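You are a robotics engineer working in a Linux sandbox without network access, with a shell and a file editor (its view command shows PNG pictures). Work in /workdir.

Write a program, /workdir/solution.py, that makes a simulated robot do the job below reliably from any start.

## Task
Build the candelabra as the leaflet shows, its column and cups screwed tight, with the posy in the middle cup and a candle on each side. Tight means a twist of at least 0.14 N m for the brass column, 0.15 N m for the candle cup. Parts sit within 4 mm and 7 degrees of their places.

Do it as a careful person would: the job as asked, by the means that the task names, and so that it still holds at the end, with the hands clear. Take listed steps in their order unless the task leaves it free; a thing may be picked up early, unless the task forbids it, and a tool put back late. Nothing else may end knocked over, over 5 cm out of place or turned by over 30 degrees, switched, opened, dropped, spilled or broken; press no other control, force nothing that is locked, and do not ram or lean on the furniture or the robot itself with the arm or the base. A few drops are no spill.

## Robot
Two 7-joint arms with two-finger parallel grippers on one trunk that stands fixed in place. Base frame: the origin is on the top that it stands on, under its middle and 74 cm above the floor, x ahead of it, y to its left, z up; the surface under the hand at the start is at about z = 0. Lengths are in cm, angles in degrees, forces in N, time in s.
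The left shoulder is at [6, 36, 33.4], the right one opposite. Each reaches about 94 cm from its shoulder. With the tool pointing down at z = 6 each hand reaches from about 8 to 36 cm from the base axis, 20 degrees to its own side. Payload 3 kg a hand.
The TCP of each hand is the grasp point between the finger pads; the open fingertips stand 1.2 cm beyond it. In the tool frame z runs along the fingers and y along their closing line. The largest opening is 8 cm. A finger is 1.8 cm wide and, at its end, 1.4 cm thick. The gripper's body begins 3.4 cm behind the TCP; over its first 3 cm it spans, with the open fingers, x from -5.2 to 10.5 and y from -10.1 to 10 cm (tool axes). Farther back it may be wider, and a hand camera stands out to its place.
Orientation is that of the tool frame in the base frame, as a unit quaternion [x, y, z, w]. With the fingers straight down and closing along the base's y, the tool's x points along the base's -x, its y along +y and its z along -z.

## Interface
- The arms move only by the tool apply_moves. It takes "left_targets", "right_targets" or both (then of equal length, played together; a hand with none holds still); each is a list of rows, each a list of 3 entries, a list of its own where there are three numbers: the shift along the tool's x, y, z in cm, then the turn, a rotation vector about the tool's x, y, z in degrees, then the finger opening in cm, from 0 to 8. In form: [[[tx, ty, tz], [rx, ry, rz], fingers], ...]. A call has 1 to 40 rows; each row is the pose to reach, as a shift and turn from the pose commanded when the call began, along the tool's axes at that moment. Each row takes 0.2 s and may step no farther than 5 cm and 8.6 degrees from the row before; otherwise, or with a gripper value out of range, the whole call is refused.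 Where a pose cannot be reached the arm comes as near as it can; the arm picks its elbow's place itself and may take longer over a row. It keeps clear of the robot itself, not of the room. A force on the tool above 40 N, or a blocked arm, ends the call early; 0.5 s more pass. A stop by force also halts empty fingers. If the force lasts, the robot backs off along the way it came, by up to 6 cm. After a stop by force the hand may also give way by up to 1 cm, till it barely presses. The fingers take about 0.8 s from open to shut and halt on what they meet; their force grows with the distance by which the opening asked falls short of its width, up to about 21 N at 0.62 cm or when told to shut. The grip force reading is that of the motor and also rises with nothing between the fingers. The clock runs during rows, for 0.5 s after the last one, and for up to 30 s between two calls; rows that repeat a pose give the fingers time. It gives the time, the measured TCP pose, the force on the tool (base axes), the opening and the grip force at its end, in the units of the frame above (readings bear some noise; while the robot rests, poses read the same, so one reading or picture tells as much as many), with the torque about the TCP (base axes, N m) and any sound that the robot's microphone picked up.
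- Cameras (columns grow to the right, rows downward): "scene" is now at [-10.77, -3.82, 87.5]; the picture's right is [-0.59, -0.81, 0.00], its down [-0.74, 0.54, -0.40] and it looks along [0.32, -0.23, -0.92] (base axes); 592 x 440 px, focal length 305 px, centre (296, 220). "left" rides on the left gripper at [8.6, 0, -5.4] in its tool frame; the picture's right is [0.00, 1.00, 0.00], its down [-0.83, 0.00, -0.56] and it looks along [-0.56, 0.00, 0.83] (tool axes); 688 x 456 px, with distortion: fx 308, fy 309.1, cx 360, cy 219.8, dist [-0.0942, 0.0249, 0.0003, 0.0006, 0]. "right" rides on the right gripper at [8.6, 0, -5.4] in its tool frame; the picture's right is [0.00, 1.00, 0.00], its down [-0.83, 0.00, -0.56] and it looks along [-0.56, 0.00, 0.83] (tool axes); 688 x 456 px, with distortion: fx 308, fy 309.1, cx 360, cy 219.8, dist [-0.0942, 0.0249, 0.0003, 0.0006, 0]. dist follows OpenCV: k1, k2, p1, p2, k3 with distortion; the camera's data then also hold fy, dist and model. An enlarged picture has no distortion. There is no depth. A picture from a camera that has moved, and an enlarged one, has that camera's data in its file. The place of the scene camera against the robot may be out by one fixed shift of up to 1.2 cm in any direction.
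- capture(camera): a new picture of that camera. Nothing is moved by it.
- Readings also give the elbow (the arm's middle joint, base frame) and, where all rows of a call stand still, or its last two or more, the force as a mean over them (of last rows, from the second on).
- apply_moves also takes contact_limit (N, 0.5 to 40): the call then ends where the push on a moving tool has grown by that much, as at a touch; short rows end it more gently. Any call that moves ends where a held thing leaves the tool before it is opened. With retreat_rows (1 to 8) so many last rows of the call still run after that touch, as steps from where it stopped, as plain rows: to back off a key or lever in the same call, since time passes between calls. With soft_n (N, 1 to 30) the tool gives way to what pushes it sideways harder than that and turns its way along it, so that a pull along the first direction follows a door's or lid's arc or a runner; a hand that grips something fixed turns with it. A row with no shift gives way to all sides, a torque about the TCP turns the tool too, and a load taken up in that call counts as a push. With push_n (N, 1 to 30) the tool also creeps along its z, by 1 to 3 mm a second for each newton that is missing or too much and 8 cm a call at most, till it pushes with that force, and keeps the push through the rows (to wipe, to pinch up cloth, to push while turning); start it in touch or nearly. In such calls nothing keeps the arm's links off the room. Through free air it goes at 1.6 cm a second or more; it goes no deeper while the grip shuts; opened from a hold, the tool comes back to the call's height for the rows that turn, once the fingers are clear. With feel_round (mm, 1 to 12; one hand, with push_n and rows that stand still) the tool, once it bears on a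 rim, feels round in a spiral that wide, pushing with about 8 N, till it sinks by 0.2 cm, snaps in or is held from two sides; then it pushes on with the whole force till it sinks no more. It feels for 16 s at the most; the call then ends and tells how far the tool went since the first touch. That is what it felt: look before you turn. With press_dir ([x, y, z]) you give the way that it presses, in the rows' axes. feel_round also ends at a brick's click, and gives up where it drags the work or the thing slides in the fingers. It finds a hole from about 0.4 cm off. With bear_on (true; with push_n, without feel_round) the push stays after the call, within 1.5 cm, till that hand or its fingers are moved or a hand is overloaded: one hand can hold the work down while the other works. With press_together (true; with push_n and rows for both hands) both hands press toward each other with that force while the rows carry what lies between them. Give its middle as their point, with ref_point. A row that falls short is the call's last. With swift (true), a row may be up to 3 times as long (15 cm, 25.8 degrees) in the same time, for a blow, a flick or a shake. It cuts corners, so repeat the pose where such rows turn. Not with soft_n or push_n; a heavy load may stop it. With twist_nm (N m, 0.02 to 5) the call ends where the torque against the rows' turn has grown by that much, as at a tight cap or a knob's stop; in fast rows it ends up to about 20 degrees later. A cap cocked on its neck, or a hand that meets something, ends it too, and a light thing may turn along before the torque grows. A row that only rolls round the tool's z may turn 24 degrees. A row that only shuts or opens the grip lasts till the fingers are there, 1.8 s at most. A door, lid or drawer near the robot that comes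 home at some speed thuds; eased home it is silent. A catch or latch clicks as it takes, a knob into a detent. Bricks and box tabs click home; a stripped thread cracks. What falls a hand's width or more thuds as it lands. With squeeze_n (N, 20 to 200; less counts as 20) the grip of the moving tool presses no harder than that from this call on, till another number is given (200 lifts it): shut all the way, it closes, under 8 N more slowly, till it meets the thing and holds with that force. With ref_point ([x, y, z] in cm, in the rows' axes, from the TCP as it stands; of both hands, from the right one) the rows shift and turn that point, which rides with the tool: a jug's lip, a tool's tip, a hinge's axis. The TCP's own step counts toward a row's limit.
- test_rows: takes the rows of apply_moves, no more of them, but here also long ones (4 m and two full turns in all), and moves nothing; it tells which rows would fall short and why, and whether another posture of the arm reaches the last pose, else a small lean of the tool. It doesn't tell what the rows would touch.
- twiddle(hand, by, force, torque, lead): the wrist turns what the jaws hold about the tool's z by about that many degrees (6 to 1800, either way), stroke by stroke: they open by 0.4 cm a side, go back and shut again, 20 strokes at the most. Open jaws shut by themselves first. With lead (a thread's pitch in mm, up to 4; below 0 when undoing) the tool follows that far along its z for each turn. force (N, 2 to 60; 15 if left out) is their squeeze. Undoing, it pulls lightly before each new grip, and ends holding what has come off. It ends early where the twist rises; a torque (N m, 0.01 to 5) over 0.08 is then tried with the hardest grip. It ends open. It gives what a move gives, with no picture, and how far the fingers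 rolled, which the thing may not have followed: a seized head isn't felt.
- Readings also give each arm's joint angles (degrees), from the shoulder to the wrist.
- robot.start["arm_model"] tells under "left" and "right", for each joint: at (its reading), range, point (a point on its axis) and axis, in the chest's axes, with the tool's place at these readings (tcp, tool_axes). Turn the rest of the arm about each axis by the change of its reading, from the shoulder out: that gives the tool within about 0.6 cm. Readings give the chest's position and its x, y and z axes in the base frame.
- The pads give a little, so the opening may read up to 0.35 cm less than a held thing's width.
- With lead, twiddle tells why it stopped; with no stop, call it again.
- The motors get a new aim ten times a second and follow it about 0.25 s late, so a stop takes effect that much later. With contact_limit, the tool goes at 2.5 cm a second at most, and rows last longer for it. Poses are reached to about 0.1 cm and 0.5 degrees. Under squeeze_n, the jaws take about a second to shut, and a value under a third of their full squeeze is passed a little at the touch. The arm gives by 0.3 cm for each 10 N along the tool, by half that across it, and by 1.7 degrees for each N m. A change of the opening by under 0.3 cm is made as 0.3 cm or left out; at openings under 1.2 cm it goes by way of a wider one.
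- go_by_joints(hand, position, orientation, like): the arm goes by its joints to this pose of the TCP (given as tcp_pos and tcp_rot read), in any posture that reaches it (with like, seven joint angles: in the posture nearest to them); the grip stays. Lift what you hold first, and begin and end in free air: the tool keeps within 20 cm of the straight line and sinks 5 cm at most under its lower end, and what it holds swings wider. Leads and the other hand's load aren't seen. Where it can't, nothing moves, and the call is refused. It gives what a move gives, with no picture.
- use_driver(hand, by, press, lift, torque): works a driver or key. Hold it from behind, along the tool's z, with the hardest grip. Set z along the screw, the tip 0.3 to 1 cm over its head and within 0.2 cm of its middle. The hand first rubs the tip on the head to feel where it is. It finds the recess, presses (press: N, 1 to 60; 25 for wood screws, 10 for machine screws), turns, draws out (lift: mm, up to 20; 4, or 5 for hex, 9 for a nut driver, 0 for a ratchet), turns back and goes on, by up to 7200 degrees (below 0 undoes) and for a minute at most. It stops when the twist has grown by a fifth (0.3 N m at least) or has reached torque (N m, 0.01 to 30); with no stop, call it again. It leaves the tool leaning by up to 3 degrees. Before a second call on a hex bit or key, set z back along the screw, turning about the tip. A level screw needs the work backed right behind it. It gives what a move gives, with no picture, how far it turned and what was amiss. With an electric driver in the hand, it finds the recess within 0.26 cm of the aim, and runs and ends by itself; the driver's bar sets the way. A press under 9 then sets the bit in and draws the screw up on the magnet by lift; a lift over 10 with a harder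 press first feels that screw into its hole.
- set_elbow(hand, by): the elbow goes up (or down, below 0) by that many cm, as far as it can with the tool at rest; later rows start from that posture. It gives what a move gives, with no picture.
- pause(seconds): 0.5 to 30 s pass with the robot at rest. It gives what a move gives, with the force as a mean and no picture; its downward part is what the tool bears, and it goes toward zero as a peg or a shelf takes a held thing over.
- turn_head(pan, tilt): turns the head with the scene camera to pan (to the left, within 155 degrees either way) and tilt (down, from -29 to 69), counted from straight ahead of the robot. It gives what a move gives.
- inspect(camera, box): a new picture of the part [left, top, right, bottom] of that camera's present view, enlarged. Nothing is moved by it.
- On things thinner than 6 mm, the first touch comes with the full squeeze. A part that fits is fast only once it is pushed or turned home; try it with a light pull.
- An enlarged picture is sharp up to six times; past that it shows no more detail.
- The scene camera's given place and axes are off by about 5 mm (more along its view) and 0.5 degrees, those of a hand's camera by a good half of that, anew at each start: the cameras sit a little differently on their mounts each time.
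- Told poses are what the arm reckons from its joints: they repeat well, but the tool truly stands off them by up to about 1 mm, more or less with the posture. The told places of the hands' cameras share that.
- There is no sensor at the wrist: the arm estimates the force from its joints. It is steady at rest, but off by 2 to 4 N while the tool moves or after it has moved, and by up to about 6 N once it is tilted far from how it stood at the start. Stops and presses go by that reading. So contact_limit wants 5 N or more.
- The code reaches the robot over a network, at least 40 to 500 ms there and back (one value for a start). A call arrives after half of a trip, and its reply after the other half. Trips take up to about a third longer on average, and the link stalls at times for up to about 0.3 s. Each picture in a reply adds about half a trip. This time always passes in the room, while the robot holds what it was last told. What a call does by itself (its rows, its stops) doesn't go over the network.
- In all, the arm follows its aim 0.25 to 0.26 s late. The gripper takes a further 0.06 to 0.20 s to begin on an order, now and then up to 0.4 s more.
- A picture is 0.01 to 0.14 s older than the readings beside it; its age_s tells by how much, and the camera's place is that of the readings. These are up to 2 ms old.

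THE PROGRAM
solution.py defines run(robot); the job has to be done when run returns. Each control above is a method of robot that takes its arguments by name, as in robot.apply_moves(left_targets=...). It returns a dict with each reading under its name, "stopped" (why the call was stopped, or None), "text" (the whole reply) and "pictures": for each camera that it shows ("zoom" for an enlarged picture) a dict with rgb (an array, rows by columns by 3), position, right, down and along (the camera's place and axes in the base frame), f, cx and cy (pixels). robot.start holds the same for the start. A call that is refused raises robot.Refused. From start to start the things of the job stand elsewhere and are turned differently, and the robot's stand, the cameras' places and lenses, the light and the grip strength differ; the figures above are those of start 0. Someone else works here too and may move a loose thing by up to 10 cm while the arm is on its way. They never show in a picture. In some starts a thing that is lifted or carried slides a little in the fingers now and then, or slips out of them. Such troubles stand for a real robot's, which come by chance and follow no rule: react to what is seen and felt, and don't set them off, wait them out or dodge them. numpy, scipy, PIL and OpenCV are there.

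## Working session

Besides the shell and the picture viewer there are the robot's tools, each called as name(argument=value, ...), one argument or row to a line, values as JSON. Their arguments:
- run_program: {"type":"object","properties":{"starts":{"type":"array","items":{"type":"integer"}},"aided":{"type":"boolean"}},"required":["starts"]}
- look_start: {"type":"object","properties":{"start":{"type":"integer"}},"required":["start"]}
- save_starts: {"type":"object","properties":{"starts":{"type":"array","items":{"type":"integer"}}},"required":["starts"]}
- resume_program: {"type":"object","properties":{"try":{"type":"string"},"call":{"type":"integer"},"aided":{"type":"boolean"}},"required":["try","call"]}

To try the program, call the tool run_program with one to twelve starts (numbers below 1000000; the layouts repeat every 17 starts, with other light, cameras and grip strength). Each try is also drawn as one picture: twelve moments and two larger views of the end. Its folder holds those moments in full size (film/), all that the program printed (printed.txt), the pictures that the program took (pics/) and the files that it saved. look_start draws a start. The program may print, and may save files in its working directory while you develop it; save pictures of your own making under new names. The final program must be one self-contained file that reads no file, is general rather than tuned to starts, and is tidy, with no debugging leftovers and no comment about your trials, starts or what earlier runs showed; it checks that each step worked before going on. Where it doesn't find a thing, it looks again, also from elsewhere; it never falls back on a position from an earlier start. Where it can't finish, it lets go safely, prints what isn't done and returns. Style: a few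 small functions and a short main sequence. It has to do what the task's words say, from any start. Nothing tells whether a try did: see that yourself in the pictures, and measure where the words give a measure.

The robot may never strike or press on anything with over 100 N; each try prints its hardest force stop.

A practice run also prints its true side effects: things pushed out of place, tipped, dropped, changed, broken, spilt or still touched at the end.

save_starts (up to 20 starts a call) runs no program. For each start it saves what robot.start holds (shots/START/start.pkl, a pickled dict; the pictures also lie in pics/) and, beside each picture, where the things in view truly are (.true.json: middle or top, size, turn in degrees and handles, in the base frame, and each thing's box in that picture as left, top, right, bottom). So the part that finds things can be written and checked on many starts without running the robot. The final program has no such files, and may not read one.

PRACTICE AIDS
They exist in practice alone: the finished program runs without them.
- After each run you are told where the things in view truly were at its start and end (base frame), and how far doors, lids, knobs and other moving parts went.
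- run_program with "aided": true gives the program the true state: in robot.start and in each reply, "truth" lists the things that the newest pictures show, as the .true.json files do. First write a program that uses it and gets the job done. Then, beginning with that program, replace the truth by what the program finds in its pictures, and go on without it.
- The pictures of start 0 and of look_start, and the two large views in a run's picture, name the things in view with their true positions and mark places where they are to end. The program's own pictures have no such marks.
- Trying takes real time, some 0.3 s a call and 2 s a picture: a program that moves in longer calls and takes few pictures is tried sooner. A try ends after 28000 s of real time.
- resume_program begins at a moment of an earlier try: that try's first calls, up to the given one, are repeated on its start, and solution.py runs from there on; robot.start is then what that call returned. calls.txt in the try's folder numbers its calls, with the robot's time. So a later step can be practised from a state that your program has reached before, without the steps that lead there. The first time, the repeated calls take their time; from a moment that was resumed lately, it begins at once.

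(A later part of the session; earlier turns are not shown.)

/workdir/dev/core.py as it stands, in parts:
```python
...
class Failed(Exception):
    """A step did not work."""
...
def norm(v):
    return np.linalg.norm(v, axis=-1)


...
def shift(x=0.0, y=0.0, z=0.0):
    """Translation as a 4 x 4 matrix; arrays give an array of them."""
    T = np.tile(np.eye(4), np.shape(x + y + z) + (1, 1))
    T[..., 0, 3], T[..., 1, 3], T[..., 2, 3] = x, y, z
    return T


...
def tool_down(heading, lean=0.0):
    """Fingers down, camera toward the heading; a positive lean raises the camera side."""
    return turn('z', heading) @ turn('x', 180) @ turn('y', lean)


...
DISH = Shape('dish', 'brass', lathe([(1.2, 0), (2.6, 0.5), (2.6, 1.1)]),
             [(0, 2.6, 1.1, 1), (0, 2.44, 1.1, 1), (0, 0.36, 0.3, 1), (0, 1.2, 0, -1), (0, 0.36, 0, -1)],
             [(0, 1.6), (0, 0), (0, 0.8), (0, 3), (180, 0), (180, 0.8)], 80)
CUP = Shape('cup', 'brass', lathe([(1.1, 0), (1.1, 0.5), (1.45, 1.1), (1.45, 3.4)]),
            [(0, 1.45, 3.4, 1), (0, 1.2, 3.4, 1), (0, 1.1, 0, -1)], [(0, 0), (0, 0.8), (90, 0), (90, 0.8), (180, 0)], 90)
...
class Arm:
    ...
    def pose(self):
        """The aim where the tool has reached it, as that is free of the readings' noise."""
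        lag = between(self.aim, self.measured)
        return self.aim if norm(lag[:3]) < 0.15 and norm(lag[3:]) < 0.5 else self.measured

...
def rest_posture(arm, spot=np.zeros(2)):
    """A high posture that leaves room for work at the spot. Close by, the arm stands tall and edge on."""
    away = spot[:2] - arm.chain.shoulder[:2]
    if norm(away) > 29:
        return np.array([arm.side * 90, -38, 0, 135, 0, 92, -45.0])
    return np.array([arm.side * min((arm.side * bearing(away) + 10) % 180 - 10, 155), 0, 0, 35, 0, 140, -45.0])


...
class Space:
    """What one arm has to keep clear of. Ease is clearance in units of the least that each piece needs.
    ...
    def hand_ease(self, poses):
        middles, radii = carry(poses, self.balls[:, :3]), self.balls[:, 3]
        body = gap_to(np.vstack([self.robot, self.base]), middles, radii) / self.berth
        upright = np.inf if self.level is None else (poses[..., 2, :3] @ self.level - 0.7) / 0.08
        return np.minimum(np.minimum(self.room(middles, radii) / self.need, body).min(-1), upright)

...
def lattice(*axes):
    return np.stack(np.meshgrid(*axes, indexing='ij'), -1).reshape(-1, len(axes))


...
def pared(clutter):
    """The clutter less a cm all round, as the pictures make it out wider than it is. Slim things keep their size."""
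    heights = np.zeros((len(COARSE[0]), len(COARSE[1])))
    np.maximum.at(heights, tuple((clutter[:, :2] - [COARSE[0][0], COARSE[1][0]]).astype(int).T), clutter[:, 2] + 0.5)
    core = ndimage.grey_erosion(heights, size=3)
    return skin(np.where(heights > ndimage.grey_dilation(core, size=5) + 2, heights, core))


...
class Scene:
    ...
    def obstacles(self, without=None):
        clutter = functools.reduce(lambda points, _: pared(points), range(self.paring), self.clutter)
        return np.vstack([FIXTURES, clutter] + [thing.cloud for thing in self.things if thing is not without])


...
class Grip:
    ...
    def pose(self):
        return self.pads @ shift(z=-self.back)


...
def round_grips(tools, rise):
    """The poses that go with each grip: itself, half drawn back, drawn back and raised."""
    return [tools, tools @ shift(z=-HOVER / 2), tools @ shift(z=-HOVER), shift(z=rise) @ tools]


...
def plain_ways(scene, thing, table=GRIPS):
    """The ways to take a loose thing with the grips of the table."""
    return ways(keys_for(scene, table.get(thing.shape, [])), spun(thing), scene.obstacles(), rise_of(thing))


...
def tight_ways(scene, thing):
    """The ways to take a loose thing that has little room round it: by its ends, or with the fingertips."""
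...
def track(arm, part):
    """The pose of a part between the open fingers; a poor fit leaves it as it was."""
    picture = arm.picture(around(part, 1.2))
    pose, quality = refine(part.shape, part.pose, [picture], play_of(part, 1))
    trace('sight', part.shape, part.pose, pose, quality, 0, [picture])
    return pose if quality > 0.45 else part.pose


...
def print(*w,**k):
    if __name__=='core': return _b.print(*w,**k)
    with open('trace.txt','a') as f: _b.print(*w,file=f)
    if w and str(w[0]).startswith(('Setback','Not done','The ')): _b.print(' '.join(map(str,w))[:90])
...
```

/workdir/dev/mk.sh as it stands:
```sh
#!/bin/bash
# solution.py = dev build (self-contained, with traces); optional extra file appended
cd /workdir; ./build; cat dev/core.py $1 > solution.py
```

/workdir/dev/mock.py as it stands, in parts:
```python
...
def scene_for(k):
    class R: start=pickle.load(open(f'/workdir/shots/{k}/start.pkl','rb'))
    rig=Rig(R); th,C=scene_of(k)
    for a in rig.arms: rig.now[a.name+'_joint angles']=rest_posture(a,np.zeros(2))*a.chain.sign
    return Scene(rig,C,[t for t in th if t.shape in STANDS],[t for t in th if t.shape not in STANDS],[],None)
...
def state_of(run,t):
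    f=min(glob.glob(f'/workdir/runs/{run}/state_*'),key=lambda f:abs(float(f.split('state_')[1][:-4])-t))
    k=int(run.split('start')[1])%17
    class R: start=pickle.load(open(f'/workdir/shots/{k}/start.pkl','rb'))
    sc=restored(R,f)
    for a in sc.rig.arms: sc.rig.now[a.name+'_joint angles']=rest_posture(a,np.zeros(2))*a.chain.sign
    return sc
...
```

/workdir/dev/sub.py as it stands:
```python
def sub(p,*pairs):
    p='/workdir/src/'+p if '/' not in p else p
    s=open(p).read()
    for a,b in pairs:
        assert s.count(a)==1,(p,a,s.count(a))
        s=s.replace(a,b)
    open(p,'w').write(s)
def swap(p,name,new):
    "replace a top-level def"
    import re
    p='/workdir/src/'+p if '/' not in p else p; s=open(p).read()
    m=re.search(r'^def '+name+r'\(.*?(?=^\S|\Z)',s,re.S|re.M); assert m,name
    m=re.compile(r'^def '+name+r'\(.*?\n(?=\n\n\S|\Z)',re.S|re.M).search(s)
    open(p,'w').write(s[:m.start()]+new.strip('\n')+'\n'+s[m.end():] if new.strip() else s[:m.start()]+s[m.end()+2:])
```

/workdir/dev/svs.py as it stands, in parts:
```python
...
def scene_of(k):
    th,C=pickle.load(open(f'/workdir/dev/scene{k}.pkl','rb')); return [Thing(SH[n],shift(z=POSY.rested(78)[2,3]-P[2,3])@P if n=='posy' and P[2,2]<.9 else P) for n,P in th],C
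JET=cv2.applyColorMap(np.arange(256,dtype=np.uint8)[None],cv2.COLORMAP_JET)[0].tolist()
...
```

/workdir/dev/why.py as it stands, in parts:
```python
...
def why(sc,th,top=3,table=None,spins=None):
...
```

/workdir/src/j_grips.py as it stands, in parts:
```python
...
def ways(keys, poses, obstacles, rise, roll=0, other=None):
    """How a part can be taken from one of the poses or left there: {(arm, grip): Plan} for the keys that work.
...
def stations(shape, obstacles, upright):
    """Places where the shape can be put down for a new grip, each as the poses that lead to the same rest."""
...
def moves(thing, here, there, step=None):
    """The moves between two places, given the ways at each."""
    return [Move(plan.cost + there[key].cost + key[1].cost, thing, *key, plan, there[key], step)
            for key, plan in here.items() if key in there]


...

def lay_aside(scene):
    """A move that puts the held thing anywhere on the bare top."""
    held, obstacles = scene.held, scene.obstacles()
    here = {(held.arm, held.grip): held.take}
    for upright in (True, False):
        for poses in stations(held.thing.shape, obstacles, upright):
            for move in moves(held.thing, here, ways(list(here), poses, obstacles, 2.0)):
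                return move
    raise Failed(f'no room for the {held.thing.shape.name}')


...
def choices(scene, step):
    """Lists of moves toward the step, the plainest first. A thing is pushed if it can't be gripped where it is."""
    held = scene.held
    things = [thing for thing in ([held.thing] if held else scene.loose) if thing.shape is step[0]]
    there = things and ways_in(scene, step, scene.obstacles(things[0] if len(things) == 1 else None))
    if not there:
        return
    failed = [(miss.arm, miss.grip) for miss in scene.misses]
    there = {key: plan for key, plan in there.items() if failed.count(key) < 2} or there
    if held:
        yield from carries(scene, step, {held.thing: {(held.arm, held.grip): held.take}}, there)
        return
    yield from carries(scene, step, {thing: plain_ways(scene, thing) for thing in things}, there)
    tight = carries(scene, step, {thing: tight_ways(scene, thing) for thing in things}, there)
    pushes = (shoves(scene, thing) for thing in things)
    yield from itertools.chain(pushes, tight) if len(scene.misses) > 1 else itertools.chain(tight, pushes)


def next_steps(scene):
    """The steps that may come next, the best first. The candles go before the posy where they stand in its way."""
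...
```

```bash
cd /workdir && cat > /tmp/e4.py <<'EOF'
from why import *
import core
core.trace=lambda *w:None
for nm,sc in (('saved',scene_for(11)),('45',state_of('038_start45',67))):
    th=min(sc.loose,key=lambda th:norm(th.middle-[21.6,37,2]))
    sc.loose=[x for x in sc.loose if x.shape is not DISH or x is th]
    print(nm,th.middle)
    for sc.paring in range(3):
        C=functools.reduce(lambda p,_:pared(p),range(sc.paring),sc.clutter)
        for z in (5.5,8.5,12.5):
            c=C[(abs(C[:,2]-z)<.1)&(C[:,0]<36)&(C[:,0]>15)&(C[:,1]>38)&(C[:,1]<56)]
            print(' ',sc.paring,z,' '.join('%d:%d'%(x,c[c[:,0]==x,1].min()) for x in np.unique(c[:,0])))
        t0=time.time(); print(' plain',len(plain_ways(sc,th)),'tight',len(tight_ways(sc,th)),round(time.time()-t0))
    why(sc,th,2)
EOF
./py /tmp/e4.py
```

```text
saved [21.55 36.98  2.16]
  0 5.5 19:51 20:45 21:45 22:45 23:44 24:43 25:43 26:43 27:43 28:43 29:42 30:42 31:42 32:42 33:42 34:42 35:42
  0 8.5 19:51 20:50 21:46 22:46 23:44 24:43 25:43 26:43 27:43 28:43 29:42 30:42 31:42 32:42 33:42 34:42 35:42
  0 12.5 19:51 20:50 21:49 22:48 23:45 24:43 25:43 26:43 27:44 28:44 29:42 30:42 31:42 32:42 33:42 34:42 35:42
 plain 0 tight 0 2
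  1 5.5 20:52 21:46 22:46 23:46 24:45 25:44 26:44 27:44 28:44 29:44 30:43 31:43 32:43 33:43 34:43 35:43
  1 8.5 20:52 21:51 22:47 23:47 24:45 25:44 26:44 27:44 28:44 29:44 30:43 31:43 32:43 33:43 34:43 35:43
  1 12.5 20:52 21:51 22:51 24:46 25:44 26:49 27:49 28:49 29:45 30:43 31:43 32:43 33:43 34:43 35:43
 plain 0 tight 0 4
  2 5.5 20:52 21:51 22:47 23:47 24:46 25:44 26:45 27:45 28:45 29:45 30:43 31:44 32:44 33:44 34:44 35:43
  2 8.5 20:52 21:51 22:51 23:48 24:46 25:44 26:45 27:45 28:45 29:45 30:43 31:44 32:44 33:44 34:44 35:43
  2 12.5 20:52 21:51 22:51 24:46 25:44 28:50 29:49 30:43 31:44 32:44 33:44 34:44 35:43
 plain 0 tight 0 4
   left hand -0.13 link 6.67 (lean 25 z1.4) 9 0 28 -0.06 clutter[30.  43.   8.5] [-0.3   0.3  -0.91]
   left hand -0.13 link 6.67 (lean -25 z1.4) 21 0 20 -0.06 clutter[30.  43.   8.5] [-0.3   0.3  -0.91]
   right hand -0.13 link 2.99 (lean 25 z1.4) 9 0 28 -0.06 clutter[30.  43.   8.5] [-0.3   0.3  -0.91]
   right hand -0.13 link 6.67 (lean -25 z1.4) 21 0 20 -0.06 clutter[30.  43.   8.5] [-0.3   0.3  -0.91]
45 [21.55 37.04  2.14]
  0 5.5 19:52 20:46 21:45 22:45 23:43 24:43 25:43 26:43 27:43 28:43 29:43 30:42 31:42 32:42 33:42 34:42 35:42
  0 8.5 19:52 20:51 21:46 22:46 23:43 24:43 25:43 26:43 27:43 28:43 29:43 30:42 31:42 32:42 33:42 34:42 35:42
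  0 12.5 19:52 20:51 21:50 22:48 23:44 24:44 25:43 26:45 27:45 28:50 29:43 30:42 31:42 32:42 33:42 34:42 35:42
 plain 0 tight 0 2
  1 5.5 20:53 21:46 22:46 23:46 24:44 25:44 26:44 27:44 28:44 29:44 30:44 31:43 32:43 33:43 34:43 35:43
  1 8.5 20:53 21:46 22:50 23:49 24:44 25:44 26:44 27:47 28:47 29:47 30:44 31:43 32:43 33:43 34:43 35:43
  1 12.5 20:53 21:52 22:51 23:49 24:45 25:46 28:52 29:48 30:44 31:43 32:43 33:43 34:43 35:43
 plain 0 tight 0 5
  2 5.5 20:53 21:46 22:51 23:47 24:45 25:45 26:45 27:45 28:45 29:45 30:45 31:45 32:44 33:44 34:44 35:43
  2 8.5 20:53 21:46 22:51 23:49 24:45 25:45 26:48 27:48 28:48 29:48 30:48 31:45 32:44 33:44 34:44 35:43
  2 12.5 20:53 21:52 22:51 23:49 24:45 25:46 28:52 29:48 32:44 33:44 34:44 35:43
 plain 0 tight 8 6
   left hand 0.26 link 6.67 (lean -25 z1.4) 21 0 35 0.13 branch[26.9 28.   4.2] [-0.3   0.3  -0.91]
   left hand -0.10 link 6.67 (lean 25 z1.4) 9 0 34 -0.12 robot[ 6. 36. 11. 10.] [-0.3   0.3  -0.91]
   right hand 0.26 link 6.67 (lean -25 z1.4) 21 0 35 0.13 branch[26.9 28.   4.2] [-0.3   0.3  -0.91]
   right hand -0.10 link 2.94 (lean 25 z1.4) 9 0 34 -0.12 robot[ 6. 36. 11. 10.] [-0.3   0.3  -0.91]
```

```bash
cd /workdir && cat > /tmp/e4.py <<'EOF'
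from why import *
import core
core.trace=lambda *w:None
for nm,sc in (('saved',scene_for(11)),('45',state_of('038_start45',67))):
    th=min(sc.loose,key=lambda th:norm(th.middle-[21.6,37,2]))
    sc.loose=[x for x in sc.loose if x.shape is not DISH or x is th]
    arm=sc.rig.arms[0]; allc=sc.clutter; al=sc.loose
    for cups in (1,0):
      sc.loose=[x for x in al if cups or x.shape is not CUP]
      for par in (0,1,9):
        sc.paring=par%9; sc.clutter=allc if par<9 else allc[:1]
        sp=Space(arm,sc.obstacles(),5.9,margin=-.06,other=rest_posture(arm.other,th.middle))
        h,l,b=lattice(np.arange(0,360,4.),np.arange(-56,57,4.),[0.2,.65]).T
        tools=th.pose@shift(z=.9)@tool_down(h,l)@shift(z=-b)
        e=sp.hand_ease(tools); k=np.argsort(-e)[:300]
        e2=sp.hand_ease(np.stack(round_grips(tools[k],.7),1)).min(1); i=np.argmax(e2)
        print(nm,'cups',cups,'par',par,'n',(e2>=1).sum(),'best',e2[i].round(2),h[k[i]],l[k[i]],b[k[i]],'plain',len(plain_ways(sc,th)),flush=True)
EOF
./py /tmp/e4.py
```

```text
saved cups 1 par 0 n 0 best 0.47 128.0 32.0 0.65 plain 0
saved cups 1 par 1 n 0 best 0.59 132.0 32.0 0.65 plain 0
saved cups 1 par 9 n 300 best 2.91 8.0 -32.0 0.65 plain 7
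saved cups 0 par 0 n 13 best 1.89 132.0 52.0 0.65 plain 0
saved cups 0 par 1 n 27 best 2.04 136.0 52.0 0.65 plain 2
saved cups 0 par 9 n 300 best 2.91 8.0 -32.0 0.65 plain 7
45 cups 1 par 0 n 0 best 0.69 128.0 36.0 0.65 plain 0
45 cups 1 par 1 n 0 best 0.83 316.0 -24.0 0.65 plain 0
45 cups 1 par 9 n 300 best 2.91 8.0 -32.0 0.65 plain 6
45 cups 0 par 0 n 11 best 1.88 132.0 52.0 0.65 plain 0
45 cups 0 par 1 n 28 best 2.03 136.0 52.0 0.65 plain 2
45 cups 0 par 9 n 300 best 2.91 8.0 -32.0 0.65 plain 6
```

```bash
cd /workdir && cat > /tmp/p.py <<'EOF'
import sys; sys.path.insert(0,'/workdir/dev')
from sub import *
swap('j_grips.py','lay_aside','''def asides(scene, thing, here):
    """Moves that put the thing anywhere on the bare top, given the ways to take it."""
    obstacles = scene.obstacles()
    places = (poses for upright in (True, False) for poses in stations(thing.shape, obstacles, upright))
    options = (moves(thing, here, ways(list(here), poses, obstacles, 2.0)) for poses in places if here)
    return next(filter(None, options), [])


def lay_aside(scene):
    """A move that empties the hand."""
    held = scene.held
    for move in asides(scene, held.thing, {(held.arm, held.grip): held.take}):
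        return move
    raise Failed(f'no room for the {held.thing.shape.name}')


def clearings(scene, thing):
    """Lists of moves that take a neighbour away, so that the thing can be gripped."""
    for other in sorted(scene.loose, key=lambda other: norm(other.middle - thing.middle))[1:4]:
        rest = replace(scene, loose=[each for each in scene.loose if each is not other])
        if norm(other.middle - thing.middle) < 15 and (plain_ways(rest, thing) or tight_ways(rest, thing)):
            yield asides(scene, other, plain_ways(scene, other))
''')
sub('j_grips.py',("""    yield from itertools.chain(pushes, tight) if len(scene.misses) > 1 else itertools.chain(tight, pushes)
""","""    yield from itertools.chain(pushes, tight) if len(scene.misses) > 1 else itertools.chain(tight, pushes)
    for thing in things:
        yield from clearings(scene, thing)
"""),("A thing is pushed if it can't be gripped where it is.","A thing that can't be gripped is pushed, or else freed."),
("        rest = replace(scene, loose=[each","        freed = replace(scene, loose=[each"),("(plain_ways(rest, thing) or tight_ways(rest, thing))","(plain_ways(freed, thing) or tight_ways(freed, thing))"))
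EOF
python3 /tmp/p.py; ./build; time dev/two "11" "4"
```

```text
11 site [28.  4.] 45 (101s): fooR0 colR-90* colR-52* colR0 braR0 disR-15 disL35 cupR-30* disR40*! disR0 cupR0 cupR0 cupR0 posL75 canL-42 canL-42 | t 699 swings 158 cpu 212
      dish route m0.1 None 1s; posy route m1.5 4 3s
4 site [ 37. -22.] 45 (153s): fooL-22 colR-52* colR0 braR105* braR-50 disL15 disL15 disL15 cupL0 cupR52* cupL0 cupR58*! cupL0 SHOVE posR-61*! posL-62 canR-42 canR-42 | t 864 swings 228 cpu 303
      branch let_go r room 1.5 body 0.1 ball 20 at [ 8. -2. 11.]; branch hop r room 1.7 body 0.4 ball 20 at [ 8. -2. 11.]; posy route m1.5 6 5s
real	5m5.206s
user	8m35.283s
sys	0m0.739s
```

```bash
cd /workdir && python3 dev/strip.py; dev/mk.sh; rm -rf dev/src_039; cp -r src dev/src_039
free -g | head -2; df -h /workdir | tail -1; du -sh runs
```

```text
unknown: []
unused: []
  in fit_load unused {'merit'}
2112 lines; longest 126 ; DEV/trace left: 0
               total        used        free      shared  buff/cache   available
Mem:               3           0           3           0           0           3
/dev/vda        252G  6.2G   75G   8% /
4.7G	runs
```

run_program(
  starts=[57,58,62,63,66,55,56,61,52,65],
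  aided=true,
)

```text
start 57: the program ran to its end; ended at 925 s after 449 calls; force stops 0; side effects: none; picture: runs/039_start57/film.png
truly, at the start (base frame, cm): candelabra foot middle [12.3, 7.0, 1.7], turned -89.0 degrees; candelabra branch middle [28.4, 0.8, 1.3], turned -86.0 degrees; drip dish middle [22.7, 34.6, 2.2], turned 99.0 degrees; drip dish middle [29.6, 35.7, 2.2], turned 99.0 degrees; drip dish middle [36.6, 36.8, 2.2], turned 99.0 degrees; short dinner candle middle [20.2, -21.2, 7.1], turned 52.0 degrees; short dinner candle middle [25.6, -25.5, 7.1], turned 52.0 degrees; taped posy middle [18.2, -11.9, 1.9], turned -118.0 degrees; brass column middle [27.1, 17.3, 1.4], turned -146.0 degrees; candle cup middle [23.8, 27.9, 2.5], turned 99.0 degrees; candle cup middle [30.7, 29.0, 2.5], turned 99.0 degrees; candle cup middle [37.6, 30.1, 2.5], turned 99.0 degrees; red ranunculus middle [35.4, 52.0, 8.7], turned 90.0 degrees; candelabra leaflet middle [55.3, 4.1, 13.3], turned -88.0 degrees; white rose middle [31.8, 46.0, 8.9], turned 90.0 degrees; purple rose middle [28.3, 52.0, 8.9], turned 90.0 degrees
truly, at the end (base frame, cm): candelabra foot middle [27.6, -2.0, 3.9], turned -126.0 degrees; candelabra branch middle [28.9, 0.7, 1.3], turned -85.0 degrees; drip dish middle [22.7, 34.6, 2.2], turned 99.0 degrees; drip dish middle [29.6, 35.7, 2.2], turned 99.0 degrees; drip dish middle [36.6, 36.8, 2.2], turned 99.0 degrees; short dinner candle middle [20.2, -21.2, 7.1], turned 52.0 degrees; short dinner candle middle [25.6, -25.5, 7.1], turned 52.0 degrees; taped posy middle [18.2, -11.9, 1.9], turned -118.0 degrees; brass column middle [20.5, 10.6, 3.5], turned -168.0 degrees; candle cup middle [23.8,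 27.9, 2.5], turned 99.0 degrees; candle cup middle [30.7, 29.0, 2.5], turned 99.0 degrees; candle cup middle [37.6, 30.1, 2.5], turned 99.0 degrees; yellow ranunculus middle [21.4, 52.0, 8.6], turned 90.0 degrees; purple rose middle [28.3, 52.0, 8.9], turned 90.0 degrees; pink dahlia middle [24.9, 46.0, 8.6], turned 90.0 degrees
truly, parts that move: brown carton left top flap turns from 90 (shut) to 0 (open) degrees: 0 at the start, 0 to 0 on the way, 0 at the end; brown carton left wall turns from 90 (shut) to 0 (open) degrees: 2 at the start, 2 to 2 on the way, 2 at the end; brown carton left bottom flap turns from 90 (shut) to 0 (open) degrees: 0 at the start, 0 to 0 on the way, 0 at the end
Setback: the foot slipped from the fingers
Setback: the foot is not where it was seen
Setback: the foot is not where it was seen
Setback: the foot is not where it was seen
Setback: the column slipped from the fingers
Setback: the foot is not where it was seen
Setback: the foot is not where it was seen
Not done: a column is not in place; a branch is not in place; a dish is not in place; a di

start 58: the program ran to its end; ended at 1895 s after 1022 calls; force stops 0; side effects: none; picture: runs/039_start58/film.png
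truly, at the start (base frame, cm): candelabra foot middle [24.3, 0.5, 1.7], turned 170.0 degrees; candelabra branch middle [31.0, 14.0, 3.5], turned -159.0 degrees; drip dish middle [25.5, 35.7, 2.2], turned 69.0 degrees; drip dish middle [32.0, 33.2, 2.2], turned 69.0 degrees; drip dish middle [38.6, 30.7, 2.2], turned 69.0 degrees; short dinner candle middle [16.5, -11.7, 7.1], turned 93.0 degrees; short dinner candle middle [23.3, -11.4, 7.1], turned 93.0 degrees; taped posy middle [5.8, -12.8, 4.7], turned -106.0 degrees; brass column middle [11.3, -2.3, 1.4], turned 112.0 degrees; candle cup middle [3.9, 19.9, 1.7], turned 119.0 degrees; candle cup middle [29.6, 26.8, 2.5], turned 69.0 degrees; candle cup middle [36.2, 24.3, 2.5], turned 69.0 degrees; candelabra leaflet middle [56.2, 12.0, 13.3], turned -88.0 degrees; red ranunculus middle [35.3, 52.0, 8.7], turned 90.0 degrees; white rose middle [31.8, 46.0, 8.9], turned 90.0 degrees; purple rose middle [28.3, 52.0, 8.9], turned 90.0 degrees
truly, at the end (base frame, cm): candelabra foot middle [24.7, 0.7, 1.7], turned 168.0 degrees; candelabra branch middle [24.7, 0.7, 11.0], turned 152.0 degrees; drip dish middle [16.9, 4.7, 14.0], turned 12.0 degrees; drip dish middle [32.4, -3.4, 14.0], turned 57.0 degrees; drip dish middle [24.7, 0.6, 14.0], turned -3.0 degrees; short dinner candle middle [17.0, 4.8, 21.1], turned 50.0 degrees; short dinner candle middle [32.5, -3.3, 21.1], turned 155.0 degrees; taped posy middle [24.8, 0.7, 19.6], turned 62.0 degrees; brass column middle [24.7, 0.7, 6.1], turned -76.0 degrees; candle cup middle [24.7, 0.7, 15.5], turned -169.0 degrees; candle cup middle [16.9, 4.8, 15.5], turned 124.0 degrees; candle cup middle [32.5, -3.3, 15.5], turned 104.0 degrees; yellow ranunculus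 middle [21.3, 52.0, 8.6], turned 90.0 degrees; purple rose middle [28.3, 52.0, 8.9], turned 90.0 degrees; pink dahlia middle [24.8, 46.0, 8.6], turned 90.0 degrees
truly, parts that move: brown carton left top flap turns from 90 (shut) to 0 (open) degrees: 0 at the start, 0 to 0 on the way, 0 at the end; brown carton left wall turns from 90 (shut) to 0 (open) degrees: 2 at the start, 2 to 2 on the way, 2 at the end; brown carton left bottom flap turns from 90 (shut) to 0 (open) degrees: 0 at the start, 0 to 0 on the way, 0 at the end
Setback: the posy could not be gripped
Setback: no clear way for the right arm
The candelabra is built.

start 62: the program ran to its end; ended at 1310 s after 863 calls; force stops 1, the hardest at 40 N; side effects: none; picture: runs/039_start62/film.png
truly, at the start (base frame, cm): candelabra foot middle [15.3, 1.7, 1.7], turned -13.0 degrees; candelabra branch middle [35.9, -0.9, 4.4], turned -124.0 degrees; drip dish middle [21.7, 37.0, 2.2], turned 74.0 degrees; drip dish middle [28.4, 35.1, 2.2], turned 74.0 degrees; drip dish middle [35.2, 33.1, 2.2], turned 74.0 degrees; short dinner candle middle [25.6, -17.1, 7.1], turned 76.0 degrees; short dinner candle middle [32.2, -18.8, 7.1], turned 76.0 degrees; taped posy middle [12.0, -16.5, 1.9], turned 167.0 degrees; brass column middle [13.0, 15.0, 1.4], turned 60.0 degrees; candle cup middle [19.8, 30.5, 2.5], turned 74.0 degrees; candle cup middle [25.7, 27.9, 2.5], turned 163.0 degrees; candle cup middle [34.9, 26.1, 2.5], turned -97.0 degrees; candelabra leaflet middle [55.8, 8.3, 13.3], turned -92.0 degrees; white rose middle [31.8, 46.0, 8.9], turned 90.0 degrees; red ranunculus middle [35.3, 52.0, 8.7], turned 90.0 degrees; purple rose middle [28.3, 52.0, 8.9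], turned 90.0 degrees
truly, at the end (base frame, cm): candelabra foot middle [30.4, 6.7, 1.7], turned -98.0 degrees; candelabra branch middle [30.4, 6.7, 11.0], turned -144.0 degrees; drip dish middle [37.5, 11.9, 14.0], turned 130.0 degrees; drip dish middle [23.4, 1.6, 14.0], turned 50.0 degrees; drip dish middle [30.4, 6.7, 14.0], turned 65.0 degrees; short dinner candle middle [37.6, 11.9, 21.1], turned 38.0 degrees; short dinner candle middle [23.3, 1.6, 21.1], turned -39.0 degrees; taped posy middle [30.4, 6.7, 19.6], turned -175.0 degrees; brass column middle [30.4, 6.7, 6.1], turned -55.0 degrees; candle cup middle [30.4, 6.7, 15.5], turned 104.0 degrees; candle cup middle [23.3, 1.6, 15.5], turned 116.0 degrees; candle cup middle [37.5, 11.9, 15.5], turned -68.0 degrees; yellow ranunculus middle [21.3, 52.0, 8.6], turned 90.0 degrees; purple rose middle [28.3, 52.0, 8.9], turned 90.0 degrees; pink dahlia middle [24.8, 46.0, 8.6], turned 90.0 degrees
truly, parts that move: brown carton left top flap turns from 90 (shut) to 0 (open) degrees: 0 at the start, 0 to 0 on the way, 0 at the end
The candelabra is built.

start 63: the program ran to its end; ended at 1802 s after 1040 calls; force stops 0; side effects: none; picture: runs/039_start63/film.png
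truly, at the start (base frame, cm): candelabra foot middle [22.2, -3.1, 1.7], turned 96.0 degrees; candelabra branch middle [41.0, -11.8, 3.5], turned -82.0 degrees; drip dish middle [23.8, 26.4, 2.2], turned 94.0 degrees; drip dish middle [30.8, 26.8, 2.2], turned 94.0 degrees; drip dish middle [37.8, 27.2, 2.2], turned 94.0 degrees; short dinner candle middle [19.9, -19.1, 7.1], turned 79.0 degrees; short dinner candle middle [26.6, -20.5, 7.1], turned 79.0 degrees; taped posy middle [21.4, -36.0, 1.9], turned -89.0 degrees; brass column middle [11.5, 10.8, 1.4], turned 176.0 degrees; candle cup middle [24.3, 19.6, 2.5], turned 94.0 degrees; candle cup middle [28.4, 8.0, 1.7], turned -180.0 degrees; candle cup middle [38.2, 20.5, 2.5], turned 94.0 degrees; candelabra leaflet middle [57.3, -12.7, 13.3], turned -88.0 degrees; white rose middle [31.8, 36.0, 8.9], turned 90.0 degrees; red ranunculus middle [35.4, 42.0, 8.7], turned 90.0 degrees; pink dahlia middle [24.9, 36.0, 8.6], turned 90.0 degrees
truly, at the end (base frame, cm): candelabra foot middle [22.2, -3.0, 1.7], turned 85.0 degrees; candelabra branch middle [22.2, -3.0, 11.0], turned -56.0 degrees; drip dish middle [22.2, -3.1, 14.0], turned 173.0 degrees; drip dish middle [17.3, 4.3, 14.0], turned 51.0 degrees; drip dish middle [27.1, -10.3, 14.0], turned 112.0 degrees; short dinner candle middle [17.3, 4.4, 21.1], turned -112.0 degrees; short dinner candle middle [27.0, -10.3, 21.1], turned 126.0 degrees; taped posy middle [22.2, -3.0, 19.6], turned -25.0 degrees; brass column middle [22.2, -3.0, 6.1], turned 10.0 degrees; candle cup middle [17.3, 4.4, 15.5], turned 107.0 degrees; candle cup middle [27.1, -10.3, 15.5], turned -108.0 degrees; candle cup middle [22.2, -3.0, 15.5], turned 26.0 degrees; yellow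 ranunculus middle [21.4, 42.0, 8.6], turned 90.0 degrees
Setback: no clear way for the left arm
Setback: no clear way for the left arm
The candelabra is built.

start 66: the program ran to its end; ended at 1383 s after 891 calls; force stops 1, the hardest at 40 N; side effects: none; picture: runs/039_start66/film.png
truly, at the start (base frame, cm): candelabra foot middle [11.1, 9.5, 1.7], turned -88.0 degrees; candelabra branch middle [17.8, -4.8, 3.5], turned 170.0 degrees; drip dish middle [22.7, 33.3, 2.2], turned 85.0 degrees; drip dish middle [29.7, 32.7, 2.2], turned 85.0 degrees; drip dish middle [36.7, 32.1, 2.2], turned 85.0 degrees; short dinner candle middle [26.2, -15.3, 7.1], turned 97.0 degrees; short dinner candle middle [32.9, -14.5, 7.1], turned 97.0 degrees; taped posy middle [8.0, -21.2, 1.9], turned -147.0 degrees; brass column middle [14.1, 18.8, 1.4], turned -6.0 degrees; candle cup middle [22.2, 26.5, 2.5], turned 85.0 degrees; candle cup middle [27.8, 9.3, 1.7], turned -3.0 degrees; candle cup middle [36.1, 25.3, 2.5], turned 85.0 degrees; red ranunculus middle [35.4, 52.0, 8.7], turned 90.0 degrees; white rose middle [31.8, 46.0, 8.9], turned 90.0 degrees; purple rose middle [28.3, 52.0, 8.9], turned 90.0 degrees; pink dahlia middle [24.9, 46.0, 8.6], turned 90.0 degrees
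truly, at the end (base frame, cm): candelabra foot middle [26.1, 1.6, 1.7], turned -59.0 degrees; candelabra branch middle [26.1, 1.6, 11.0], turned -142.0 degrees; drip dish middle [33.0, 7.0, 14.0], turned 123.0 degrees; drip dish middle [19.2, -3.8, 14.0], turned 48.0 degrees; drip dish middle [26.1, 1.6, 14.0], turned 78.0 degrees; short dinner candle middle [33.0, 7.0, 21.1], turned 63.0 degrees; short dinner candle middle [19.2, -3.8, 21.1], turned 91.0 degrees; taped posy middle [26.1, 1.6, 19.6], turned -62.0 degrees; brass column middle [26.1, 1.6, 6.1], turned -29.0 degrees; candle cup middle [33.0, 7.0, 15.5], turned 52.0 degrees; candle cup middle [26.1, 1.6, 15.5], turned -5.0 degrees; candle cup middle [19.1, -3.8, 15.5], turned -6.0 degrees; yellow ranunculus middle [21.4, 52.0, 8.6], turned 90.0 degrees; purple rose middle [28.3, 52.0, 8.9], turned 90.0 degrees; pink dahlia middle [24.9, 46.0, 8.6], turned 90.0 degrees
truly, parts that move: brown carton left top flap turns from 90 (shut) to 0 (open) degrees: 0 at the start, 0 to 0 on the way, 0 at the end
Setback: the cup is not where it was seen
The candelabra is built.

start 55: the program ran to its end; ended at 1563 s after 916 calls; force stops 0; side effects: none; picture: runs/039_start55/film.png
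truly, at the start (base frame, cm): candelabra foot middle [19.6, -28.7, 1.7], turned -14.0 degrees; candelabra branch middle [30.5, -35.7, 1.3], turned -91.0 degrees; drip dish middle [24.6, -5.4, 2.2], turned 88.0 degrees; drip dish middle [31.6, -5.7, 2.2], turned 88.0 degrees; drip dish middle [38.6, -5.9, 2.2], turned 88.0 degrees; short dinner candle middle [28.2, -60.0, 7.1], turned 105.0 degrees; brass column middle [27.3, -47.9, 1.4], turned 168.0 degrees; candle cup middle [5.5, -22.8, 1.7], turned 34.0 degrees; candle cup middle [31.3, -12.5, 2.5], turned 88.0 degrees; candle cup middle [38.3, -12.7, 2.5], turned 88.0 degrees; candelabra leaflet middle [53.9, -25.7, 13.3], turned -90.0 degrees; white rose middle [31.8, 6.0, 8.9], turned 90.0 degrees; branch holder middle [38.8, -38.8, 1.5], turned -92.0 degrees; red ranunculus middle [35.4, 12.0, 8.7], turned 90.0 degrees; candle holder block middle [21.7, -61.8, 1.5], turned -75.0 degrees; parts board middle [31.5, -8.7, 0.8], turned -92.0 degrees
truly, at the end (base frame, cm): candelabra foot middle [37.4, -22.7, 1.7], turned 113.0 degrees; candelabra branch middle [37.3, -22.6, 11.0], turned 36.0 degrees; drip dish middle [30.3, -27.9, 14.0], turned -85.0 degrees; drip dish middle [44.3, -17.4, 14.0], turned 5.0 degrees; drip dish middle [37.3, -22.6, 14.1], turned -25.0 degrees; short dinner candle middle [21.7, -61.8, 7.1], turned 105.0 degrees; short dinner candle middle [28.2, -60.0, 7.1], turned 105.0 degrees; taped posy middle [7.2, -50.0, 1.9], turned 75.0 degrees; brass column middle [37.4, -22.7, 6.1], turned 43.0 degrees; candle cup middle [5.5, -22.8, 1.7], turned 34.0 degrees; candle cup middle [30.3, -27.8, 15.5], turned -4.0 degrees; candle cup middle [44.4, -17.4, 15.5], turned -164.0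 degrees
Setback: no clear way for the right arm
Setback: no way to bring a cup to its place
Setback: no way to bring a cup to its place
Setback: no way to bring a cup to its place
Setback: no way to bring a cup to its place
Setback: no way to bring a cup to its place
Setback: no way to bring a cup to its place
Not done: a cup is not in place; a posy is not in place; a candle is not in place; a candl

start 56: the program ran to its end; ended at 1305 s after 796 calls; force stops 1, the hardest at 40 N; side effects: none; picture: runs/039_start56/film.png
truly, at the start (base frame, cm): candelabra foot middle [15.4, -6.0, 1.7], turned -89.0 degrees; candelabra branch middle [42.4, -1.0, 1.3], turned 87.0 degrees; drip dish middle [25.7, 36.6, 2.2], turned 87.0 degrees; drip dish middle [32.7, 36.2, 2.2], turned 87.0 degrees; drip dish middle [39.7, 35.9, 2.2], turned 87.0 degrees; short dinner candle middle [23.8, -17.6, 7.1], turned 84.0 degrees; short dinner candle middle [30.5, -18.3, 7.1], turned 84.0 degrees; taped posy middle [14.8, 8.0, 1.9], turned -76.0 degrees; brass column middle [14.3, 15.9, 1.4], turned 2.0 degrees; candle cup middle [15.0, 24.6, 1.7], turned 46.0 degrees; candle cup middle [25.9, 4.7, 1.7], turned -29.0 degrees; candle cup middle [39.3, 29.1, 2.5], turned 87.0 degrees; candelabra leaflet middle [56.1, 2.2, 13.3], turned -96.0 degrees; white rose middle [31.8, 46.0, 8.9], turned 90.0 degrees; red ranunculus middle [35.4, 52.0, 8.7], turned 90.0 degrees; branch holder middle [37.2, 7.1, 1.5], turned -86.0 degrees
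truly, at the end (base frame, cm): candelabra foot middle [40.1, -22.0, 1.7], turned -165.0 degrees; candelabra branch middle [26.6, 15.0, 1.3], turned -45.0 degrees; drip dish middle [25.7, 36.6, 2.2], turned 87.0 degrees; drip dish middle [32.7, 36.2, 2.2], turned 87.0 degrees; drip dish middle [39.7, 35.9, 2.2], turned 87.0 degrees; short dinner candle middle [23.8, -17.6, 7.1], turned 84.0 degrees; short dinner candle middle [30.5, -18.3, 7.1], turned 84.0 degrees; taped posy middle [14.8, 8.0, 1.9], turned -76.0 degrees; brass column middle [40.1, -22.0, 6.1], turned 35.0 degrees; candle cup middle [15.0, 24.6, 1.7], turned 46.0 degrees; candle cup middle [25.9, 4.7, 1.7], turned -29.0 degrees; candle cup middle [39.3, 29.1, 2.5], turned 87.0 degrees; yellow ranunculus middle [21.4, 52.0, 8.6], turned 90.0 degrees; purple rose middle [28.3, 52.0, 8.9], turned 90.0 degrees; pink dahlia middle [24.9, 46.0, 8.6], turned 90.0 degrees
Not done: a branch is not in place; a dish is not in place; a dish is not in place; a dish

start 61: the program ran to its end; ended at 1540 s after 937 calls; force stops 0; side effects: none; picture: runs/039_start61/film.png
truly, at the start (base frame, cm): candelabra foot middle [23.5, 6.8, 1.7], turned -176.0 degrees; candelabra branch middle [36.1, 5.9, 4.4], turned -93.0 degrees; drip dish middle [25.7, 30.2, 2.2], turned 88.0 degrees; drip dish middle [32.7, 30.0, 2.2], turned 88.0 degrees; drip dish middle [39.7, 29.8, 2.2], turned 88.0 degrees; short dinner candle middle [30.9, -15.0, 7.1], turned 92.0 degrees; short dinner candle middle [37.7, -14.7, 7.1], turned 92.0 degrees; taped posy middle [9.2, 4.9, 1.9], turned 94.0 degrees; brass column middle [10.7, -6.4, 1.4], turned -172.0 degrees; candle cup middle [9.6, 23.0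, 1.7], turned 31.0 degrees; candle cup middle [31.2, 23.1, 2.5], turned 65.0 degrees; candle cup middle [39.5, 23.0, 2.5], turned 88.0 degrees; red ranunculus middle [35.4, 52.0, 8.7], turned 90.0 degrees; white rose middle [31.8, 46.0, 8.9], turned 90.0 degrees; candelabra leaflet middle [57.4, 7.9, 13.3], turned -97.0 degrees; purple rose middle [28.3, 52.0, 8.9], turned 90.0 degrees
truly, at the end (base frame, cm): candelabra foot middle [23.8, 7.0, 1.7], turned 171.0 degrees; candelabra branch middle [23.8, 7.0, 11.0], turned -115.0 degrees; drip dish middle [27.5, 14.9, 14.0], turned 34.0 degrees; drip dish middle [20.1, -0.9, 14.0], turned -26.0 degrees; drip dish middle [23.8, 7.1, 14.0], turned -12.0 degrees; short dinner candle middle [27.6, 14.9, 21.1], turned 69.0 degrees; short dinner candle middle [20.1, -0.9, 21.1], turned 83.0 degrees; taped posy middle [23.8, 7.0, 19.6], turned -49.0 degrees; brass column middle [23.8, 7.0, 6.1], turned -141.0 degrees; candle cup middle [23.8, 7.0, 15.5], turned 164.0 degrees; candle cup middle [27.5, 15.0, 15.5], turned -8.0 degrees; candle cup middle [20.0, -1.0, 15.5], turned 56.0 degrees; yellow ranunculus middle [21.4, 52.0, 8.6], turned 90.0 degrees; purple rose middle [28.3, 52.0, 8.9], turned 90.0 degrees; pink dahlia middle [24.9, 46.0, 8.6], turned 90.0 degrees
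truly, parts that move: brown carton left top flap turns from 90 (shut) to 0 (open) degrees: 0 at the start, 0 to 0 on the way, 0 at the end
Setback: the column slipped from the fingers
The candelabra is built.

start 52: the program ran to its end; ended at 1638 s after 960 calls; force stops 0; side effects: none; picture: runs/039_start52/film.png
truly, at the start (base frame, cm): candelabra foot middle [23.7, -38.7, 1.7], turned -13.0 degrees; candelabra branch middle [38.6, -38.0, 4.4], turned -83.0 degrees; drip dish middle [21.7, -7.5, 2.2], turned 90.0 degrees; drip dish middle [28.7, -7.5, 2.2], turned 90.0 degrees; drip dish middle [35.7, -7.5, 2.2], turned 90.0 degrees; short dinner candle middle [31.3, -54.5, 7.1], turned 92.0 degrees; short dinner candle middle [38.1, -54.3, 7.1], turned 92.0 degrees; brass column middle [5.4, -11.8, 1.4], turned -171.0 degrees; candle cup middle [15.7, -17.8, 1.5], turned 94.0 degrees; candle cup middle [30.3, -26.3, 1.7], turned -21.0 degrees; candle cup middle [38.4, -21.3, 1.7], turned -161.0 degrees; candelabra leaflet middle [55.6, -27.8, 13.3], turned -96.0 degrees; white rose middle [31.8, 6.0, 8.9], turned 90.0 degrees; red ranunculus middle [35.4, 12.0, 8.7], turned 90.0 degrees; candle holder block middle [31.3, -54.5, 1.5], turned -88.0 degrees; branch holder middle [38.6, -38.0, 1.5], turned -83.0 degrees
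truly, at the end (base frame, cm): candelabra foot middle [43.0, 1.3, 1.7], turned -59.0 degrees; candelabra branch middle [43.0, 1.3, 11.0], turned -116.0 degrees; drip dish middle [43.0, 1.3, 14.0], turned 78.0 degrees; drip dish middle [39.1, -6.5, 14.0], turned 153.0 degrees; drip dish middle [46.9, 9.2, 14.0], turned 149.0 degrees; short dinner candle middle [46.9, 9.2, 21.1], turned 77.0 degrees; short dinner candle middle [39.1, -6.5, 21.1], turned 98.0 degrees; taped posy middle [43.0, 1.3, 19.6], turned -98.0 degrees; brass column middle [43.0, 1.3, 6.1], turned 58.0 degrees; candle cup middle [43.0, 1.3, 15.5], turned 139.0 degrees; candle cup middle [46.9, 9.2, 15.5], turned 82.0 degrees; candle cup middle [39.1, -6.5, 15.5], turned -134.0 degrees
The candelabra is built.

start 65: the program ran to its end; ended at 1804 s after 974 calls; force stops 0; side effects: none; picture: runs/039_start65/film.png
truly, at the start (base frame, cm): candelabra foot middle [16.9, 12.8, 1.7], turned 82.0 degrees; candelabra branch middle [37.0, 2.3, 4.4], turned -96.0 degrees; drip dish middle [22.0, 34.6, 2.2], turned 94.0 degrees; drip dish middle [29.0, 35.1, 2.2], turned 94.0 degrees; drip dish middle [35.9, 35.6, 2.2], turned 94.0 degrees; short dinner candle middle [30.1, -16.1, 7.1], turned 87.0 degrees; short dinner candle middle [36.9, -16.6, 7.1], turned 87.0 degrees; taped posy middle [22.2, -4.5, 1.9], turned -77.0 degrees; brass column middle [2.0, 22.9, 1.4], turned -24.0 degrees; candle cup middle [28.8, 14.3, 1.7], turned -149.0 degrees; candle cup middle [31.5, 22.4, 1.5], turned -176.0 degrees; candle cup middle [37.0, 19.4, 1.7], turned -114.0 degrees; red ranunculus middle [35.3, 52.0, 8.7], turned 90.0 degrees; white rose middle [31.8, 46.0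, 8.9], turned 90.0 degrees; purple rose middle [28.3, 52.0, 8.9], turned 90.0 degrees; candelabra leaflet middle [56.3, 12.0, 13.3], turned -92.0 degrees
truly, at the end (base frame, cm): candelabra foot middle [26.6, 4.1, 1.7], turned 93.0 degrees; candelabra branch middle [26.6, 4.1, 11.0], turned 127.0 degrees; drip dish middle [21.3, 11.0, 14.0], turned 158.0 degrees; drip dish middle [31.9, -2.9, 14.0], turned 38.0 degrees; drip dish middle [26.7, 4.0, 14.1], turned 11.0 degrees; short dinner candle middle [30.1, -16.1, 7.1], turned 87.0 degrees; short dinner candle middle [36.9, -16.6, 7.1], turned 87.0 degrees; taped posy middle [22.2, -4.5, 1.9], turned -77.0 degrees; brass column middle [26.6, 4.1, 6.1], turned -32.0 degrees; candle cup middle [26.9, 24.6, 1.8], turned -147.0 degrees; candle cup middle [21.3, 11.1, 15.5], turned 13.0 degrees; candle cup middle [31.9, -3.0, 15.5], turned -99.0 degrees; yellow ranunculus middle [21.3, 52.0, 8.6], turned 90.0 degrees; purple rose middle [28.3, 52.0, 8.9], turned 90.0 degrees; pink dahlia middle [24.8, 46.0, 8.6], turned 90.0 degrees
truly, parts that move: brown carton left top flap turns from 90 (shut) to 0 (open) degrees: 0 at the start, 0 to 0 on the way, 0 at the end; brown carton left wall turns from 90 (shut) to 0 (open) degrees: 2 at the start, 2 to 2 on the way, 2 at the end; brown carton left bottom flap turns from 90 (shut) to 0 (open) degrees: 0 at the start, 0 to 0 on the way, 0 at the end
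Setback: no clear way for the left arm
Setback: the cup slipped from the fingers
Setback: the cup is not where it was seen
Setback: the cup is not where it was seen
Setback: the cup is not where it was seen
Setback: the cup is not where it was seen
Setback: the cup is not where it was seen
Not done: a cup is not in place; a posy is not in place; a candle is not in place; a candl
```

```bash
cd /workdir && ls runs | tail -12 && wc -l src/*.py && cat dev/lg
```

```text
038_start48
038_start49
039_start52
039_start55
039_start56
039_start57
039_start58
039_start61
039_start62
039_start63
039_start65
039_start66
    97 src/a_geom.py
   118 src/b_shapes.py
    97 src/c_arm.py
   250 src/d_see.py
   150 src/e_move.py
   239 src/f_plan.py
    49 src/g_look.py
   178 src/h_find.py
    95 src/i_scene.py
   410 src/j_grips.py
   382 src/k_work.py
    85 src/z_main.py
  2150 total
#!/usr/bin/env python3
import sys,re
run=sys.argv[1]; w=int(sys.argv[2]) if len(sys.argv)>2 else 170
t0=float(sys.argv[3]) if len(sys.argv)>3 else 0; t1=float(sys.argv[4]) if len(sys.argv)>4 else 1e9
skip=sys.argv[5].split(',') if len(sys.argv)>5 else []
buf=[];t=0
for l in open(f'/workdir/runs/{run}/trace.txt'):
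    l=l.rstrip(); m=re.match(r'\[ *(\d+)\]',l)
    if m: t=int(m.group(1))
    if not t0<=t<=t1: continue
    m=re.search(r'stroke (-?\d+) twist (\S+)',l)
    if m: buf.append(m.group(1)+'/'+m.group(2)); continue
    if any(re.search(r'\] +'+s,l) for s in skip): continue
    if buf: print('    ',' '.join(buf)); buf=[]
    print(re.sub(' +',' ',l)[:w])
if buf: print('    ',' '.join(buf))
```

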